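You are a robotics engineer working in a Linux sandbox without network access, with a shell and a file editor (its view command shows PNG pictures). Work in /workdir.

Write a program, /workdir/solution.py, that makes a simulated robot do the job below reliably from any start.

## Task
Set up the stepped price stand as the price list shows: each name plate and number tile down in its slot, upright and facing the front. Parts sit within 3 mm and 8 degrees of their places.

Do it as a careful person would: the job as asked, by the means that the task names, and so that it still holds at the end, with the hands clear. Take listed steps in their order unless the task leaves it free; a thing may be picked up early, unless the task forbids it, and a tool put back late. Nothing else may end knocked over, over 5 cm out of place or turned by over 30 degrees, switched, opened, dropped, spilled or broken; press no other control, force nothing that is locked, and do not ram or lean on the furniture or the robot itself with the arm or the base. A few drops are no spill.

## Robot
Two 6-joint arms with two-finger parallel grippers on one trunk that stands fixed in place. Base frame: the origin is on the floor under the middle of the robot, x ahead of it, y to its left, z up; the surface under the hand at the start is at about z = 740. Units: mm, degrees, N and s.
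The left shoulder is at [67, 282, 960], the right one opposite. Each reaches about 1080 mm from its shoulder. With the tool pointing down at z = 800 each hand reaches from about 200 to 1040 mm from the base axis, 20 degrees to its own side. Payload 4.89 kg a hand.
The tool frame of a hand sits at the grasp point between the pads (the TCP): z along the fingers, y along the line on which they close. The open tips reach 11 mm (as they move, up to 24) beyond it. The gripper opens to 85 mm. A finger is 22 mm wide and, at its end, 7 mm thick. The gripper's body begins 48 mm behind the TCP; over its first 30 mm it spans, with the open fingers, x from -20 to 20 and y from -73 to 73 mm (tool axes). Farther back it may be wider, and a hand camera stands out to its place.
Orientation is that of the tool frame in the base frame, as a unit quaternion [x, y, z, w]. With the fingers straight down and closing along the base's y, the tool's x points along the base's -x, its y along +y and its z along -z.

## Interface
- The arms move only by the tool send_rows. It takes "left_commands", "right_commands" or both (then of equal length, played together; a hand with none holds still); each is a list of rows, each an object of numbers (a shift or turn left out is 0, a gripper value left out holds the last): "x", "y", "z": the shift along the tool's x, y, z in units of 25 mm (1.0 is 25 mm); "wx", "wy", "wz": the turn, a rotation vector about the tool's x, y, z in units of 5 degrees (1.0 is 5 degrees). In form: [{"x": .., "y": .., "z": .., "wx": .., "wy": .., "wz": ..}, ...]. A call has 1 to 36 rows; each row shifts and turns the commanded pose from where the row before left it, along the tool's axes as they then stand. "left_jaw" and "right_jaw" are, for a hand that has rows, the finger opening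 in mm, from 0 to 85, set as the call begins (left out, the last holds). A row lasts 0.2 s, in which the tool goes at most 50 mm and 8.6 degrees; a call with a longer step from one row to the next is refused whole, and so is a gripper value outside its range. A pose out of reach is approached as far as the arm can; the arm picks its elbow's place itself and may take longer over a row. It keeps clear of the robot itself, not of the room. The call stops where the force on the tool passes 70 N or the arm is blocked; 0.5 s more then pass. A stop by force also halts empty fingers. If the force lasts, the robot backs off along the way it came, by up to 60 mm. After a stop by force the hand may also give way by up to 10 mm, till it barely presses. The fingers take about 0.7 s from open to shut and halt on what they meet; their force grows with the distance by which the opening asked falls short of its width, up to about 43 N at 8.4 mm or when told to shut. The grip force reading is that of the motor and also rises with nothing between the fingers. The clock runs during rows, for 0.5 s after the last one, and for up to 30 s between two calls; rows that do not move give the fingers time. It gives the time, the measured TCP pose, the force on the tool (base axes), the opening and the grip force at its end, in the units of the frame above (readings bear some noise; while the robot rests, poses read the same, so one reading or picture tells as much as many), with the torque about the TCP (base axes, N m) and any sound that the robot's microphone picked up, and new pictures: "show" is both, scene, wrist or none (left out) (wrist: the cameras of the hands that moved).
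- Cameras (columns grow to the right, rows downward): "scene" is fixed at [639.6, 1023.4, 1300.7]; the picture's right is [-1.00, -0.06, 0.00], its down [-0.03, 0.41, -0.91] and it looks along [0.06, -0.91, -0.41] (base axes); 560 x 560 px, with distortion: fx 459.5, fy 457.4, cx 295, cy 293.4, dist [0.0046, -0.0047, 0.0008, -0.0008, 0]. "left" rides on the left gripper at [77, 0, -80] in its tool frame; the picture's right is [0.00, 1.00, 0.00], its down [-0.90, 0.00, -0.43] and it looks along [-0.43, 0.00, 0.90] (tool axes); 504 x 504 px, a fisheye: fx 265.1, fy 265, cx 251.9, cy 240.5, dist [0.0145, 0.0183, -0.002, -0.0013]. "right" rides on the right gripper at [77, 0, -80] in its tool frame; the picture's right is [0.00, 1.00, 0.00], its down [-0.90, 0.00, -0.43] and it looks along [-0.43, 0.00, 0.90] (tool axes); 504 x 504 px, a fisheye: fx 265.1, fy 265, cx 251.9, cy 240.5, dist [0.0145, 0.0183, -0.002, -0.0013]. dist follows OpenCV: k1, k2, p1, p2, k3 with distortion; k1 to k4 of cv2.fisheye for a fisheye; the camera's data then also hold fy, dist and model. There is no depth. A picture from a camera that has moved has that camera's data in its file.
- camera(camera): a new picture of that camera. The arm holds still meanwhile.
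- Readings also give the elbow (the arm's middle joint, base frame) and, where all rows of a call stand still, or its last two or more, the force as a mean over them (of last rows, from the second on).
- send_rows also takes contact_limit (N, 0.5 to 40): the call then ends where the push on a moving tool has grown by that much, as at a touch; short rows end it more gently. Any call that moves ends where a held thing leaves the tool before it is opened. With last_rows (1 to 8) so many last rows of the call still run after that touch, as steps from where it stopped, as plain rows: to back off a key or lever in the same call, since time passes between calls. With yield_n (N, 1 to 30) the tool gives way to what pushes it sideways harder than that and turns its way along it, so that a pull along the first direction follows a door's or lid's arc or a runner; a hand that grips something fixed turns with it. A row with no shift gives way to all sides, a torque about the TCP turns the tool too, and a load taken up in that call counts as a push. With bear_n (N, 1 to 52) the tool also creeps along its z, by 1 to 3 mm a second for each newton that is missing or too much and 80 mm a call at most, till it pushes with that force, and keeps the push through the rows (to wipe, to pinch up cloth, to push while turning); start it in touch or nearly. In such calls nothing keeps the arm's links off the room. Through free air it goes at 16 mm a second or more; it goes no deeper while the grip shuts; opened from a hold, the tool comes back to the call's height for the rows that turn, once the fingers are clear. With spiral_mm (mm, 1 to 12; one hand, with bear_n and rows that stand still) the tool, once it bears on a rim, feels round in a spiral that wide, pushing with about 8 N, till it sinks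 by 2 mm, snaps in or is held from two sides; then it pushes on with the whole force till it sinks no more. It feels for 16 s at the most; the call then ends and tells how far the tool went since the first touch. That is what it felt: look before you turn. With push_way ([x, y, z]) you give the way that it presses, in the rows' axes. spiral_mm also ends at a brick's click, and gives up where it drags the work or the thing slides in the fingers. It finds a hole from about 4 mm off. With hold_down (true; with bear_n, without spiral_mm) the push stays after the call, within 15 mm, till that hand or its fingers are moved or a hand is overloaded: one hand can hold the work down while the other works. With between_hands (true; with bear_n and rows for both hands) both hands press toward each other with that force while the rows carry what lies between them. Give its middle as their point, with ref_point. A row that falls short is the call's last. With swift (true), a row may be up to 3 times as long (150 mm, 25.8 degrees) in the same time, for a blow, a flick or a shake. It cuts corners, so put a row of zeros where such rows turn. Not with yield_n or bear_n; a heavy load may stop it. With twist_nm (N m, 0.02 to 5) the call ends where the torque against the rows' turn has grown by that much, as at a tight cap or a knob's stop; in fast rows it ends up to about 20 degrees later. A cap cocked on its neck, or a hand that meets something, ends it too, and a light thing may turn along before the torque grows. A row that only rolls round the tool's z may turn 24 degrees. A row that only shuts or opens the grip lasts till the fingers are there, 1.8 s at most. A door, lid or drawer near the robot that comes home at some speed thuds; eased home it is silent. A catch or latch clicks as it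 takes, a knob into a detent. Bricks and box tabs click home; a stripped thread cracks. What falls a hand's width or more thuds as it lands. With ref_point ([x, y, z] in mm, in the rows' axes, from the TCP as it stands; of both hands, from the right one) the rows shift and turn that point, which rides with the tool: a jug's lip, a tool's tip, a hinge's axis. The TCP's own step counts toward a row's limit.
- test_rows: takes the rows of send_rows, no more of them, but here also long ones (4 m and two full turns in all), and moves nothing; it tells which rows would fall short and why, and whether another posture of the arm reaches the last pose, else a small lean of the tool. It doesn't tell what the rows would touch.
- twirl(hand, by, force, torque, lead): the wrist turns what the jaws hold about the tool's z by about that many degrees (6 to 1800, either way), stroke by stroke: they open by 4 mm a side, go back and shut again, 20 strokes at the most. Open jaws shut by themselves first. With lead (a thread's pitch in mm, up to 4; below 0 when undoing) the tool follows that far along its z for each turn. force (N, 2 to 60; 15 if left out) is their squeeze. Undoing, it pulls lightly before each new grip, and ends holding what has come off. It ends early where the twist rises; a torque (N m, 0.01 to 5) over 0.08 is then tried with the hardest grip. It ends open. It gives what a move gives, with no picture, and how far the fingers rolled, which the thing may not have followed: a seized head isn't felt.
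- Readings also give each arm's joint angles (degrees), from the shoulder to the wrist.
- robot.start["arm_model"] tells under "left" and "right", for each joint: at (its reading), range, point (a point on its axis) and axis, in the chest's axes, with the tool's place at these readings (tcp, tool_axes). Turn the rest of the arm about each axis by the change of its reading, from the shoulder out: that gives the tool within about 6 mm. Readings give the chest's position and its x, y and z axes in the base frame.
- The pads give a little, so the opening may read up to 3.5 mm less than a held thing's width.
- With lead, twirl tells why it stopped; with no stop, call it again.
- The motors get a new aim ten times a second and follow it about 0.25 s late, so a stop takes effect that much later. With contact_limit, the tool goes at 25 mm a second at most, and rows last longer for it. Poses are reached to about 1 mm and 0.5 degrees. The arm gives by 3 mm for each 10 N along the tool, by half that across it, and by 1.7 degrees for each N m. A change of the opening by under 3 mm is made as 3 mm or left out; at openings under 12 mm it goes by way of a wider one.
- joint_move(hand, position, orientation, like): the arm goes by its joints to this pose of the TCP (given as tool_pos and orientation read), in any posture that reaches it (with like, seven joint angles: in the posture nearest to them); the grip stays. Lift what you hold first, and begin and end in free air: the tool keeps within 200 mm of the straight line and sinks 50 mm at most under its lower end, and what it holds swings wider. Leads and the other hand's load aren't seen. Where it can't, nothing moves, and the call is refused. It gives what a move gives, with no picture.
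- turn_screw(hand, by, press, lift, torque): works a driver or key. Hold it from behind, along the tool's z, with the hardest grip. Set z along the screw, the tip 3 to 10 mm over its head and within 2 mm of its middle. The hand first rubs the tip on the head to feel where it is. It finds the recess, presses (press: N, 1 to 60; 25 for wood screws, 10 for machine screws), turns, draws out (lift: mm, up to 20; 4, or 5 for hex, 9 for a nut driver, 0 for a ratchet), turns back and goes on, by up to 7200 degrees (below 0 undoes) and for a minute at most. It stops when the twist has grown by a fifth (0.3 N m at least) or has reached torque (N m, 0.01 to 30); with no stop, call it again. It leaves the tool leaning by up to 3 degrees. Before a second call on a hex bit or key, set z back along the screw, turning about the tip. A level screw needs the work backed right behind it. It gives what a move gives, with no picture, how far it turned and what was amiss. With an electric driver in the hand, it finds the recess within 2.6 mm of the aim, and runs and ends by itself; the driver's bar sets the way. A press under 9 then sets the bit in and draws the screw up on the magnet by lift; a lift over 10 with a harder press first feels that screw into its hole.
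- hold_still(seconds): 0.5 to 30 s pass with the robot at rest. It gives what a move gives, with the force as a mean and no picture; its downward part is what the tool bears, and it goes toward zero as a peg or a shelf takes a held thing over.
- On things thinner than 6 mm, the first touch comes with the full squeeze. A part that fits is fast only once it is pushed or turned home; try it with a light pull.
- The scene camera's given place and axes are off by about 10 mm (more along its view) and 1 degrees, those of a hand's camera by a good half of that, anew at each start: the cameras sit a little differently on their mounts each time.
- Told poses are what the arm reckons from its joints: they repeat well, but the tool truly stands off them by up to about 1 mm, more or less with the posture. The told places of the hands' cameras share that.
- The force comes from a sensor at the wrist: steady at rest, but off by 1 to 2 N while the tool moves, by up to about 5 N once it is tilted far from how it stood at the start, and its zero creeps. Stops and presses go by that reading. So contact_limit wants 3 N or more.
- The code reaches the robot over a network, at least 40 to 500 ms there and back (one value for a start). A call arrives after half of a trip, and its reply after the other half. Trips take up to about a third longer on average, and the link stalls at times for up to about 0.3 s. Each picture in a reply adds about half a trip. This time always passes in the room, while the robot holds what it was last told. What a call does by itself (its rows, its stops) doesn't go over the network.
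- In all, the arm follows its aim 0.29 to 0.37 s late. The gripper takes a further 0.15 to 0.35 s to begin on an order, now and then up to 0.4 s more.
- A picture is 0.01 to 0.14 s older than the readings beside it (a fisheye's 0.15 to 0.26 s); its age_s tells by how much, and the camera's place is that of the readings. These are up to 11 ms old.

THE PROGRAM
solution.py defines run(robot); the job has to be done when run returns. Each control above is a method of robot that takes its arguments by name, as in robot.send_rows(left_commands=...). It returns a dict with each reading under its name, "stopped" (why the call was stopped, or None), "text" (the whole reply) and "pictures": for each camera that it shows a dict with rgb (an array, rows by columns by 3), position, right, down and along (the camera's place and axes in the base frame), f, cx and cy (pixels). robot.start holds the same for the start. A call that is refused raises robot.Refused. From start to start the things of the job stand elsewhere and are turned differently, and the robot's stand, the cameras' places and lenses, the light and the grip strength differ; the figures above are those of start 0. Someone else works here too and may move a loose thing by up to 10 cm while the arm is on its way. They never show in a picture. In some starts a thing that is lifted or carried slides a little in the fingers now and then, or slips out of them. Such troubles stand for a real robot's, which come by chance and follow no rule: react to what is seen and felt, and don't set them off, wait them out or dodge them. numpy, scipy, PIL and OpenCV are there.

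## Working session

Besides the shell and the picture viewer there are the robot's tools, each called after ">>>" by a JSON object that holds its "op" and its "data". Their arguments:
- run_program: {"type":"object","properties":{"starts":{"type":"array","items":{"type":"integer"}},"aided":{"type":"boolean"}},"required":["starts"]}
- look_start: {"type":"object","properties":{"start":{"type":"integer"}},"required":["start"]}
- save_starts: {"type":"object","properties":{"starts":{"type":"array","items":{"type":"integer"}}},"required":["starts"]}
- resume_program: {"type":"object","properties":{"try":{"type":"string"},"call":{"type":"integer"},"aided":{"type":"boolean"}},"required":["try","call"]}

Start 0 reads:
time: 0.0
left_tool_pos: [610.1, 316.0, 1046.2]
left_orientation: [-0.001, 1.0, 0.0, 0.0]
left_force: [0.0, 0.0, 0.0]
left_moment: [0.0, 0.0, 0.0]
left_gripper_width: 85.2
left_grasp_force: 0.1
left_joint angles: [-3.1, 8.5, 0.0, 95.1, 103.6, 90.0, -3.1]
left_elbow: [123.0, 416.0, 1380.0]
right_tool_pos: [667.5, -367.8, 1092.8]
right_orientation: [0.001, 1.0, 0.0, 0.0]
right_force: [0.0, 0.0, 0.0]
right_moment: [0.0, 0.0, 0.0]
right_gripper_width: 85.2
right_grasp_force: 0.1
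right_joint angles: [-7.8, 14.2, 0.0, 81.2, 95.4, 90.0, -7.7]
right_elbow: [165.0, -427.0, 1372.1]
chest position: [0.0, -0.0, 959.9]
chest axes: [[1.0, 0.0, 0.0], [0.0, 1.0, 0.0], [0.0, 0.0, 1.0]]
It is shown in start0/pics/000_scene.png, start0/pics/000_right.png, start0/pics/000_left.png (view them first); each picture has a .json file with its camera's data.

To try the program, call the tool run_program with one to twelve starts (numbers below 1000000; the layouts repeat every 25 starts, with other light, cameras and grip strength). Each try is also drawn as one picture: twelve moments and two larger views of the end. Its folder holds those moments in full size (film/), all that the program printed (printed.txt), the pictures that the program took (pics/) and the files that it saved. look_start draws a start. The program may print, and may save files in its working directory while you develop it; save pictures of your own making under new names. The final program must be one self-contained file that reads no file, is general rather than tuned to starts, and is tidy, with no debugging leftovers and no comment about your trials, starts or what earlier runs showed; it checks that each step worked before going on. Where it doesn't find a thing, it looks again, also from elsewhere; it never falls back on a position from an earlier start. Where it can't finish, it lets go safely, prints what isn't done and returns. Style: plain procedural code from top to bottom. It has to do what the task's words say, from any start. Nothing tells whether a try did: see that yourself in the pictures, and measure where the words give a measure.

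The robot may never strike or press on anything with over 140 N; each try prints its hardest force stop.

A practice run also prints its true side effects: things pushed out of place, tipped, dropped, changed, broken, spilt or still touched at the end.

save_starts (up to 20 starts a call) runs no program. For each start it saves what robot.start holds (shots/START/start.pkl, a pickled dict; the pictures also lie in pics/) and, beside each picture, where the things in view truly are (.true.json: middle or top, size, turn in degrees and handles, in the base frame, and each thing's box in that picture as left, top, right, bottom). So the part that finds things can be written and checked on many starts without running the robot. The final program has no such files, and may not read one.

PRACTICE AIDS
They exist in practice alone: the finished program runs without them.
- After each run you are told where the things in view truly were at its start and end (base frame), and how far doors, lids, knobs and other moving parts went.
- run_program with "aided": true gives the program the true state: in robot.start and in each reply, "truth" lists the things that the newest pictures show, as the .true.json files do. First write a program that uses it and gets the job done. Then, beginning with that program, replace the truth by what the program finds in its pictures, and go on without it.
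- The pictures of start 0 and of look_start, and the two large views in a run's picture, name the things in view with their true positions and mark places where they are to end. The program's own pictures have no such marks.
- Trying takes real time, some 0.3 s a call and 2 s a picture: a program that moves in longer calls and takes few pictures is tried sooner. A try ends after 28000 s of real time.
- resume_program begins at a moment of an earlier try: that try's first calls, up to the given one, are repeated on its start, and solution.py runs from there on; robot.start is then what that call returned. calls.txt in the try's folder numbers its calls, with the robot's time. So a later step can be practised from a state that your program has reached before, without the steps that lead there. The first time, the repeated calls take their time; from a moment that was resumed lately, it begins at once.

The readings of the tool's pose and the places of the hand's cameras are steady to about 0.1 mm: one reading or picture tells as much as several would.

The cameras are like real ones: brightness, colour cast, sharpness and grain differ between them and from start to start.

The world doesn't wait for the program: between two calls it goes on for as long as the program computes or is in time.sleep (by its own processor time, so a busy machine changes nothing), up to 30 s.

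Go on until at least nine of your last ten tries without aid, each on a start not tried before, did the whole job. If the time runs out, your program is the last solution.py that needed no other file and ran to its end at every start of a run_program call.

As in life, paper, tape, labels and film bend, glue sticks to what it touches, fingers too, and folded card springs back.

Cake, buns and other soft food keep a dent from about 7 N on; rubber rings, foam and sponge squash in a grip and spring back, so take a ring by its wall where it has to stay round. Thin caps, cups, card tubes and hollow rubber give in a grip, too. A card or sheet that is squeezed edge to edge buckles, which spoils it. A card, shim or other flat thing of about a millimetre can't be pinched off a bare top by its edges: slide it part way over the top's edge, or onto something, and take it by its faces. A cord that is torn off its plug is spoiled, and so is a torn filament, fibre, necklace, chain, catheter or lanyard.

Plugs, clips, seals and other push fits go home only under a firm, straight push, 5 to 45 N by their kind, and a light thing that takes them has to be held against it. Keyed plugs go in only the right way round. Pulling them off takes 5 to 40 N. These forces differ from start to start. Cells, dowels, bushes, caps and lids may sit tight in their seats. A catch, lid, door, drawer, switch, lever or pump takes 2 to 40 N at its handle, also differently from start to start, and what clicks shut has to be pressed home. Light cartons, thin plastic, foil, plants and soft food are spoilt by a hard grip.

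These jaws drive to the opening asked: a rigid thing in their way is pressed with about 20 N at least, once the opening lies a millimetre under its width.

```bash
cd /workdir; ls -laR . | head -50; cat start0/pics/*.json; nproc; free -g
```

```text
.:
total 16
drwxr-xr-x  4 agent agent 4096 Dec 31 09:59 .
drwxr-xr-x 22 root  root  4096 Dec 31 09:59 ..
drwxr-xr-x  2 agent agent 4096 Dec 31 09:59 pics
drwxr-xr-x  3 agent agent 4096 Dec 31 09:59 start0

./pics:
total 8
drwxr-xr-x 2 agent agent 4096 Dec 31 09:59 .
drwxr-xr-x 4 agent agent 4096 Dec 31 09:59 ..

./start0:
total 12
drwxr-xr-x 3 agent agent 4096 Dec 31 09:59 .
drwxr-xr-x 4 agent agent 4096 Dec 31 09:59 ..
drwxr-xr-x 2 agent agent 4096 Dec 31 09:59 pics

./start0/pics:
total 1264
drwxr-xr-x 2 agent agent   4096 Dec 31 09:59 .
drwxr-xr-x 3 agent agent   4096 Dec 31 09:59 ..
-rw-r--r-- 1 agent agent    271 Jan  1  1970 000_left.json
-rw-r--r-- 1 agent agent 329153 Jan  1  1970 000_left.png
-rw-r--r-- 1 agent agent    270 Jan  1  1970 000_right.json
-rw-r--r-- 1 agent agent 411576 Jan  1  1970 000_right.png
-rw-r--r-- 1 agent agent    277 Jan  1  1970 000_scene.json
-rw-r--r-- 1 agent agent 528050 Jan  1  1970 000_scene.png
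{"position": [533.4, 315.6, 1125.6], "right": [-0.0002, 1.0, -0.0005], "down": [0.9031, 0.0004, 0.4293], "along": [0.4293, -0.0003, -0.9031], "f": 265.1, "cx": 251.9, "cy": 240.5, "fy": 265.0, "dist": [0.0145, 0.0183, -0.002, -0.0013], "model": "fisheye", "age_s": 0.189}{"position": [590.9, -367.9, 1174.3], "right": [0.0018, 1.0, -0.0014], "down": [0.9031, -0.001, 0.4293], "along": [0.4293, -0.002, -0.9031], "f": 265.1, "cx": 251.9, "cy": 240.5, "fy": 265.0, "dist": [0.0145, 0.0183, -0.002, -0.0013], "model": "fisheye", "age_s": 0.233}{"position": [639.6, 1023.4, 1300.7], "right": [-0.9979, -0.0643, 0.0], "down": [-0.0267, 0.4139, -0.9099], "along": [0.0585, -0.9081, -0.4147], "f": 459.5, "cx": 295.0, "cy": 293.4, "fy": 457.4, "dist": [0.0046, -0.0047, 0.0008, -0.0008, 0], "model": "radial", "age_s": 0.089}2
               total        used        free      shared  buff/cache   available
Mem:               3           0           3           0           0           3
Swap:              0           0           0
```

View /workdir/start0/pics/000_scene.png

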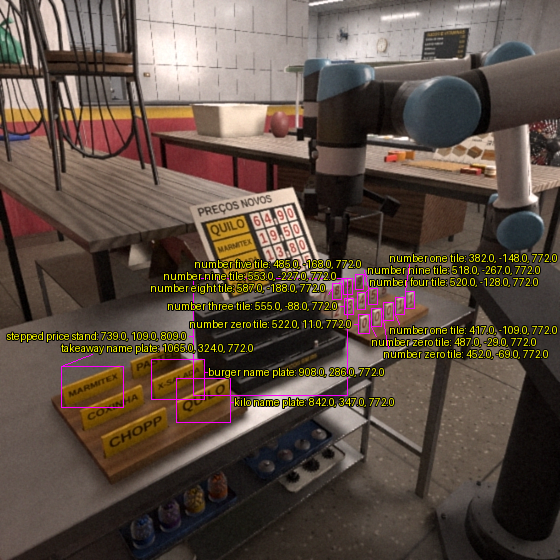

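View /workdir/start0/pics/000_right.png

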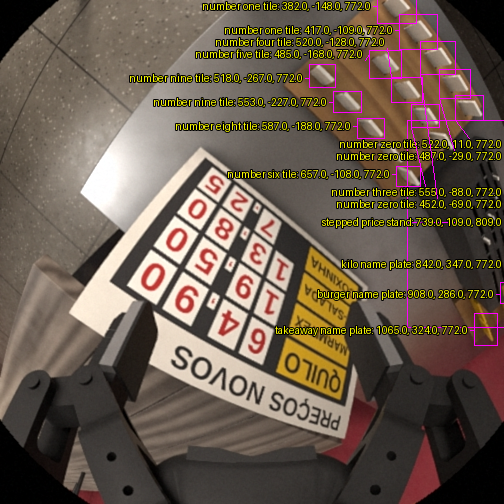

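View /workdir/start0/pics/000_left.png

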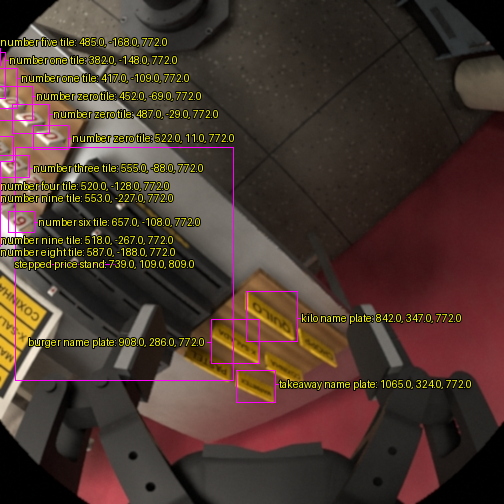

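>>> {"op": "save_starts", "data": {"starts": [0,1,2,3,4,5,6,7,8,9,10,11,12,13,14,15,16,17,18,19]}}

```text
shots/0: start.pkl, pics/000_scene.true.json, pics/000_right.true.json, pics/000_left.true.json
shots/1: start.pkl, pics/000_scene.true.json, pics/000_right.true.json, pics/000_left.true.json
shots/2: start.pkl, pics/000_scene.true.json, pics/000_right.true.json, pics/000_left.true.json
shots/3: start.pkl, pics/000_scene.true.json, pics/000_right.true.json, pics/000_left.true.json
shots/4: start.pkl, pics/000_scene.true.json, pics/000_right.true.json, pics/000_left.true.json
shots/5: start.pkl, pics/000_scene.true.json, pics/000_right.true.json, pics/000_left.true.json
shots/6: start.pkl, pics/000_scene.true.json, pics/000_right.true.json, pics/000_left.true.json
shots/7: start.pkl, pics/000_scene.true.json, pics/000_right.true.json, pics/000_left.true.json
shots/8: start.pkl, pics/000_scene.true.json, pics/000_right.true.json, pics/000_left.true.json
shots/9: start.pkl, pics/000_scene.true.json, pics/000_right.true.json, pics/000_left.true.json
shots/10: start.pkl, pics/000_scene.true.json, pics/000_right.true.json, pics/000_left.true.json
shots/11: start.pkl, pics/000_scene.true.json, pics/000_right.true.json, pics/000_left.true.json
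shots/12: start.pkl, pics/000_scene.true.json, pics/000_right.true.json, pics/000_left.true.json
shots/13: start.pkl, pics/000_scene.true.json, pics/000_right.true.json, pics/000_left.true.json
shots/14: start.pkl, pics/000_scene.true.json, pics/000_right.true.json, pics/000_left.true.json
shots/15: start.pkl, pics/000_scene.true.json, pics/000_right.true.json, pics/000_left.true.json
shots/16: start.pkl, pics/000_scene.true.json, pics/000_right.true.json, pics/000_left.true.json
shots/17: start.pkl, pics/000_scene.true.json, pics/000_right.true.json, pics/000_left.true.json
shots/18: start.pkl, pics/000_scene.true.json, pics/000_right.true.json, pics/000_left.true.json
shots/19: start.pkl, pics/000_scene.true.json, pics/000_right.true.json, pics/000_left.true.json
```

>>> {"op": "save_starts", "data": {"starts": [20,21,22,23,24]}}

```text
shots/20: start.pkl, pics/000_scene.true.json, pics/000_right.true.json, pics/000_left.true.json
shots/21: start.pkl, pics/000_scene.true.json, pics/000_right.true.json, pics/000_left.true.json
shots/22: start.pkl, pics/000_scene.true.json, pics/000_right.true.json, pics/000_left.true.json
shots/23: start.pkl, pics/000_scene.true.json, pics/000_right.true.json, pics/000_left.true.json
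shots/24: start.pkl, pics/000_scene.true.json, pics/000_right.true.json, pics/000_left.true.json
```

```bash
cd /workdir; ls -R shots/0; cat shots/0/pics/000_scene.true.json; echo; python3 -c "
import pickle
s=pickle.load(open('shots/0/start.pkl','rb'))
for k,v in s.items():
    if k=='pictures':
        for c,p in v.items(): print(c,{a:(b if a!='rgb' else b.shape) for a,b in p.items()})
    else: print(k,repr(v))
"; python3 -V; pip list 2>/dev/null; fc-list | head -30; which gcc g++ cc
```

```text
shots/0:
pics
start.pkl

shots/0/pics:
000_left.json
000_left.png
000_left.true.json
000_right.json
000_right.png
000_right.true.json
000_scene.json
000_scene.png
000_scene.true.json
{"time_s": 0.0, "things": [{"name": "stepped price stand", "centre": [739.0, 109.0, 809.0], "size": [304.0, 180.0, 138.0], "yaw": -136.0, "tilt": 0, "foot_top_z": [740.0, 878.0], "box": [193, 278, 347, 395]}, {"name": "kilo name plate", "centre": [842.0, 347.0, 772.0], "size": [112.0, 6.0, 52.0], "yaw": -133.0, "tilt": 0, "foot_top_z": [746.0, 798.0], "box": [176, 378, 230, 422]}, {"name": "number six tile", "centre": [657.0, -108.0, 772.0], "size": [30.0, 6.0, 52.0], "yaw": -131.0, "tilt": 0, "foot_top_z": [746.0, 798.0]}, {"name": "number four tile", "centre": [520.0, -128.0, 772.0], "size": [30.0, 6.0, 52.0], "yaw": -131.0, "tilt": 0, "foot_top_z": [746.0, 798.0], "box": [357, 292, 365, 309]}, {"name": "number nine tile", "centre": [553.0, -227.0, 772.0], "size": [30.0, 6.0, 52.0], "yaw": -131.0, "tilt": 0, "foot_top_z": [746.0, 798.0], "box": [343, 278, 352, 294]}, {"name": "number zero tile", "centre": [522.0, 11.0, 772.0], "size": [30.0, 6.0, 52.0], "yaw": -131.0, "tilt": 0, "foot_top_z": [746.0, 798.0], "box": [358, 314, 369, 333]}, {"name": "takeaway name plate", "centre": [1065.0, 324.0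, 772.0], "size": [112.0, 6.0, 52.0], "yaw": -133.0, "tilt": 0, "foot_top_z": [746.0, 798.0], "box": [61, 366, 123, 407]}, {"name": "number one tile", "centre": [417.0, -109.0, 772.0], "size": [30.0, 6.0, 52.0], "yaw": -131.0, "tilt": 0, "foot_top_z": [746.0, 798.0], "box": [395, 297, 404, 314]}, {"name": "number nine tile", "centre": [518.0, -267.0, 772.0], "size": [30.0, 6.0, 52.0], "yaw": -131.0, "tilt": 0, "foot_top_z": [746.0, 798.0], "box": [355, 274, 363, 289]}, {"name": "number five tile", "centre": [485.0, -168.0, 772.0], "size": [30.0, 6.0, 52.0], "yaw": -131.0, "tilt": 0, "foot_top_z": [746.0, 798.0], "box": [368, 288, 377, 304]}, {"name": "number zero tile", "centre": [487.0, -29.0, 772.0], "size": [30.0, 6.0, 52.0], "yaw": -131.0, "tilt": 0, "foot_top_z": [746.0, 798.0], "box": [371, 308, 381, 326]}, {"name": "burger name plate", "centre": [908.0, 286.0, 772.0], "size": [112.0, 6.0, 52.0], "yaw": -133.0, "tilt": 0, "foot_top_z": [746.0, 798.0], "box": [151, 359, 204, 399]}, {"name": "number one tile", "centre": [382.0, -148.0, 772.0], "size": [30.0, 6.0, 52.0], "yaw": -131.0, "tilt": 0, "foot_top_z": [746.0, 798.0], "box": [405, 291, 414, 308]}, {"name": "number three tile", "centre": [555.0, -88.0, 772.0], "size": [30.0, 6.0, 52.0], "yaw": -131.0, "tilt": 0, "foot_top_z": [746.0, 798.0], "box": [344, 298, 353, 314]}, {"name": "number eight tile", "centre": [587.0, -188.0, 772.0], "size": [30.0, 6.0, 52.0], "yaw": -131.0, "tilt": 0, "foot_top_z": [746.0, 798.0], "box": [332, 283, 341, 299]}, {"name": "number zero tile", "centre": [452.0, -69.0, 772.0], "size": [30.0, 6.0, 52.0], "yaw": -131.0, "tilt": 0, "foot_top_z": [746.0, 798.0], "box": [383, 302, 393, 320]}]}
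stopped None
text 'time: 0.0\nleft_tool_pos: [610.1, 316.0, 1046.2]\nleft_orientation: [-0.001, 1.0, 0.0, 0.0]\nleft_force: [0.0, 0.0, 0.0]\nleft_moment: [0.0, 0.0, 0.0]\nleft_gripper_width: 85.2\nleft_grasp_force: 0.1\nleft_joint angles: [-3.1, 8.5, 0.0, 95.1, 103.6, 90.0, -3.1]\nleft_elbow: [123.0, 416.0, 1380.0]\nright_tool_pos: [667.5, -367.8, 1092.8]\nright_orientation: [0.001, 1.0, 0.0, 0.0]\nright_force: [0.0, 0.0, 0.0]\nright_moment: [0.0, 0.0, 0.0]\nright_gripper_width: 85.2\nright_grasp_force: 0.1\nright_joint angles: [-7.8, 14.2, 0.0, 81.2, 95.4, 90.0, -7.7]\nright_elbow: [165.0, -427.0, 1372.1]\nchest position: [0.0, -0.0, 959.9]\nchest axes: [[1.0, 0.0, 0.0], [0.0, 1.0, 0.0], [0.0, 0.0, 1.0]]'
time 0.0
left_tool_pos [610.1, 316.0, 1046.2]
left_orientation [-0.001, 1.0, 0.0, 0.0]
left_force [0.0, 0.0, 0.0]
left_moment [0.0, 0.0, 0.0]
left_gripper_width 85.2
left_grasp_force 0.1
left_joint angles [-3.1, 8.5, 0.0, 95.1, 103.6, 90.0, -3.1]
left_elbow [123.0, 416.0, 1380.0]
right_tool_pos [667.5, -367.8, 1092.8]
right_orientation [0.001, 1.0, 0.0, 0.0]
right_force [0.0, 0.0, 0.0]
right_moment [0.0, 0.0, 0.0]
right_gripper_width 85.2
right_grasp_force 0.1
right_joint angles [-7.8, 14.2, 0.0, 81.2, 95.4, 90.0, -7.7]
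right_elbow [165.0, -427.0, 1372.1]
chest position [0.0, -0.0, 959.9]
chest axes [[1.0, 0.0, 0.0], [0.0, 1.0, 0.0], [0.0, 0.0, 1.0]]
scene {'position': array([ 639.6, 1023.4, 1300.7]), 'right': array([-0.9979, -0.0643,  0.    ]), 'down': array([-0.0267,  0.4139, -0.9099]), 'along': array([ 0.0585, -0.9081, -0.4147]), 'f': 459.5, 'cx': 295.0, 'cy': 293.4, 'fy': 457.4, 'dist': array([ 0.0046, -0.0047,  0.0008, -0.0008,  0.    ]), 'model': 'radial', 'age_s': 0.089, 'rgb': (560, 560, 3)}
right {'position': array([ 590.9, -367.9, 1174.3]), 'right': array([ 0.0018,  1.    , -0.0014]), 'down': array([ 0.9031, -0.001 ,  0.4293]), 'along': array([ 0.4293, -0.002 , -0.9031]), 'f': 265.1, 'cx': 251.9, 'cy': 240.5, 'fy': 265.0, 'dist': array([ 0.0145,  0.0183, -0.002 , -0.0013]), 'model': 'fisheye', 'age_s': 0.233, 'rgb': (504, 504, 3)}
left {'position': array([ 533.4,  315.6, 1125.6]), 'right': array([-2.e-04,  1.e+00, -5.e-04]), 'down': array([9.031e-01, 4.000e-04, 4.293e-01]), 'along': array([ 4.293e-01, -3.000e-04, -9.031e-01]), 'f': 265.1, 'cx': 251.9, 'cy': 240.5, 'fy': 265.0, 'dist': array([ 0.0145,  0.0183, -0.002 , -0.0013]), 'model': 'fisheye', 'age_s': 0.189, 'rgb': (504, 504, 3)}
arm_model {'left': {'at': [-3.13, 8.46, 0.0, 95.13, 103.57, 90.03, -3.08], 'range': [[-170.0, 170.0], [-95.0, 112.0], [0.0, 0.0], [2.0, 164.0], [-66.0, 273.0], [-170.0, 170.0], [-175.0, 175.0]], 'point': [[60.0, 420.0, 0.0], [67.5, 282.2, 0.0], [67.5, 282.2, 0.0], [122.8, 416.4, 420.4], [503.3, 437.2, 328.3], [510.2, 310.4, 328.3], [610.0, 315.9, 228.2]], 'axis': [[0.0, 0.0, -1.0], [-0.0546, 0.9985, 0.0], [0.0, 0.0, 0.0], [-0.0546, 0.9985, 0.0], [0.0546, -0.9985, 0.0], [0.9985, 0.0546, -0.0003], [0.0003, -0.0005, 1.0]], 'slides': [False, False, False, False, False, False, False], 'tcp': [610.0,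 316.0, 86.2], 'tool_axes': [[-1.0, -0.0009, 0.0003], [-0.0009, 1.0, 0.0005], [-0.0003, 0.0005, -1.0]]}, 'right': {'at': [-7.78, 14.25, 0.0, 81.19, 95.44, 90.03, -7.72], 'range': [[-170.0, 170.0], [-95.0, 112.0], [0.0, 0.0], [2.0, 164.0], [-66.0, 273.0], [-170.0, 170.0], [-175.0, 175.0]], 'point': [[60.0, -420.0, 0.0], [78.7, -283.3, 0.0], [78.7, -283.3, 0.0], [164.6, -427.2, 411.9], [551.2, -480.1, 374.8], [568.4, -354.2, 374.8], [667.5, -367.8, 274.8]], 'axis': [[0.0, 0.0, 1.0], [0.1354, 0.9908, 0.0], [0.0, 0.0, 0.0], [0.1354, 0.9908, 0.0], [-0.1354, -0.9908, 0.0], [-0.9908, 0.1354, 0.0], [-0.0001, -0.0005, -1.0]], 'slides': [False, False, False, False, False, False, False], 'tcp': [667.5, -367.9, 132.7], 'tool_axes': [[-1.0, 0.0011, 0.0001], [0.0011, 1.0, -0.0005], [-0.0001, -0.0005, -1.0]]}}
Python 3.13.15bash: fc-list: command not found
which: no gcc in (/usr/local/sbin:/usr/local/bin:/usr/sbin:/usr/bin:/sbin:/bin)
which: no g++ in (/usr/local/sbin:/usr/local/bin:/usr/sbin:/usr/bin:/sbin:/bin)
which: no cc in (/usr/local/sbin:/usr/local/bin:/usr/sbin:/usr/bin:/sbin:/bin)
```

```bash
cd /workdir; python3 -c "
import importlib.metadata as m
for d in m.distributions(): print(d.name,d.version)
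"; find / \( -iname '*.ttf' -o -iname '*.otf' -o -iname '*.pfb' \) 2>/dev/null | head; mkdir -p tmp; python3 -c "
import pickle,cv2,numpy as np
ims=[pickle.load(open(f'shots/{i}/start.pkl','rb'))['pictures']['scene']['rgb'] for i in range(25)]
print([i.shape for i in ims])
for k in range(3):
    s=ims[k*9:k*9+9]
    while len(s)<9: s.append(s[0]*0)
    cv2.imwrite(f'tmp/sc{k}.png',np.vstack([np.hstack(s[r*3:r*3+3]) for r in range(3)])[:,:,::-1])
cv2.imwrite('tmp/a.png',cv2.resize(ims[0][170:500,30:450],None,fx=3,fy=3,interpolation=cv2.INTER_CUBIC)[:,:,::-1])
"
```

```text
opencv-python-headless 4.12.0.88
PyOpenGL 3.1.10
scipy 1.16.1
pillow 12.3.0
fsspec 2024.12.0
numpy 2.3.5
absl-py 2.2.2
glfw 2.10.0
mujoco 3.10.0
etils 1.12.0
typing_extensions 4.15.0
importlib_resources 6.4.4
zipp 3.21.0
[(560, 560, 3), (560, 560, 3), (560, 560, 3), (560, 560, 3), (560, 560, 3), (560, 560, 3), (560, 560, 3), (560, 560, 3), (560, 560, 3), (560, 560, 3), (560, 560, 3), (560, 560, 3), (560, 560, 3), (560, 560, 3), (560, 560, 3), (560, 560, 3), (560, 560, 3), (560, 560, 3), (560, 560, 3), (560, 560, 3), (560, 560, 3), (560, 560, 3), (560, 560, 3), (560, 560, 3), (560, 560, 3)]
```

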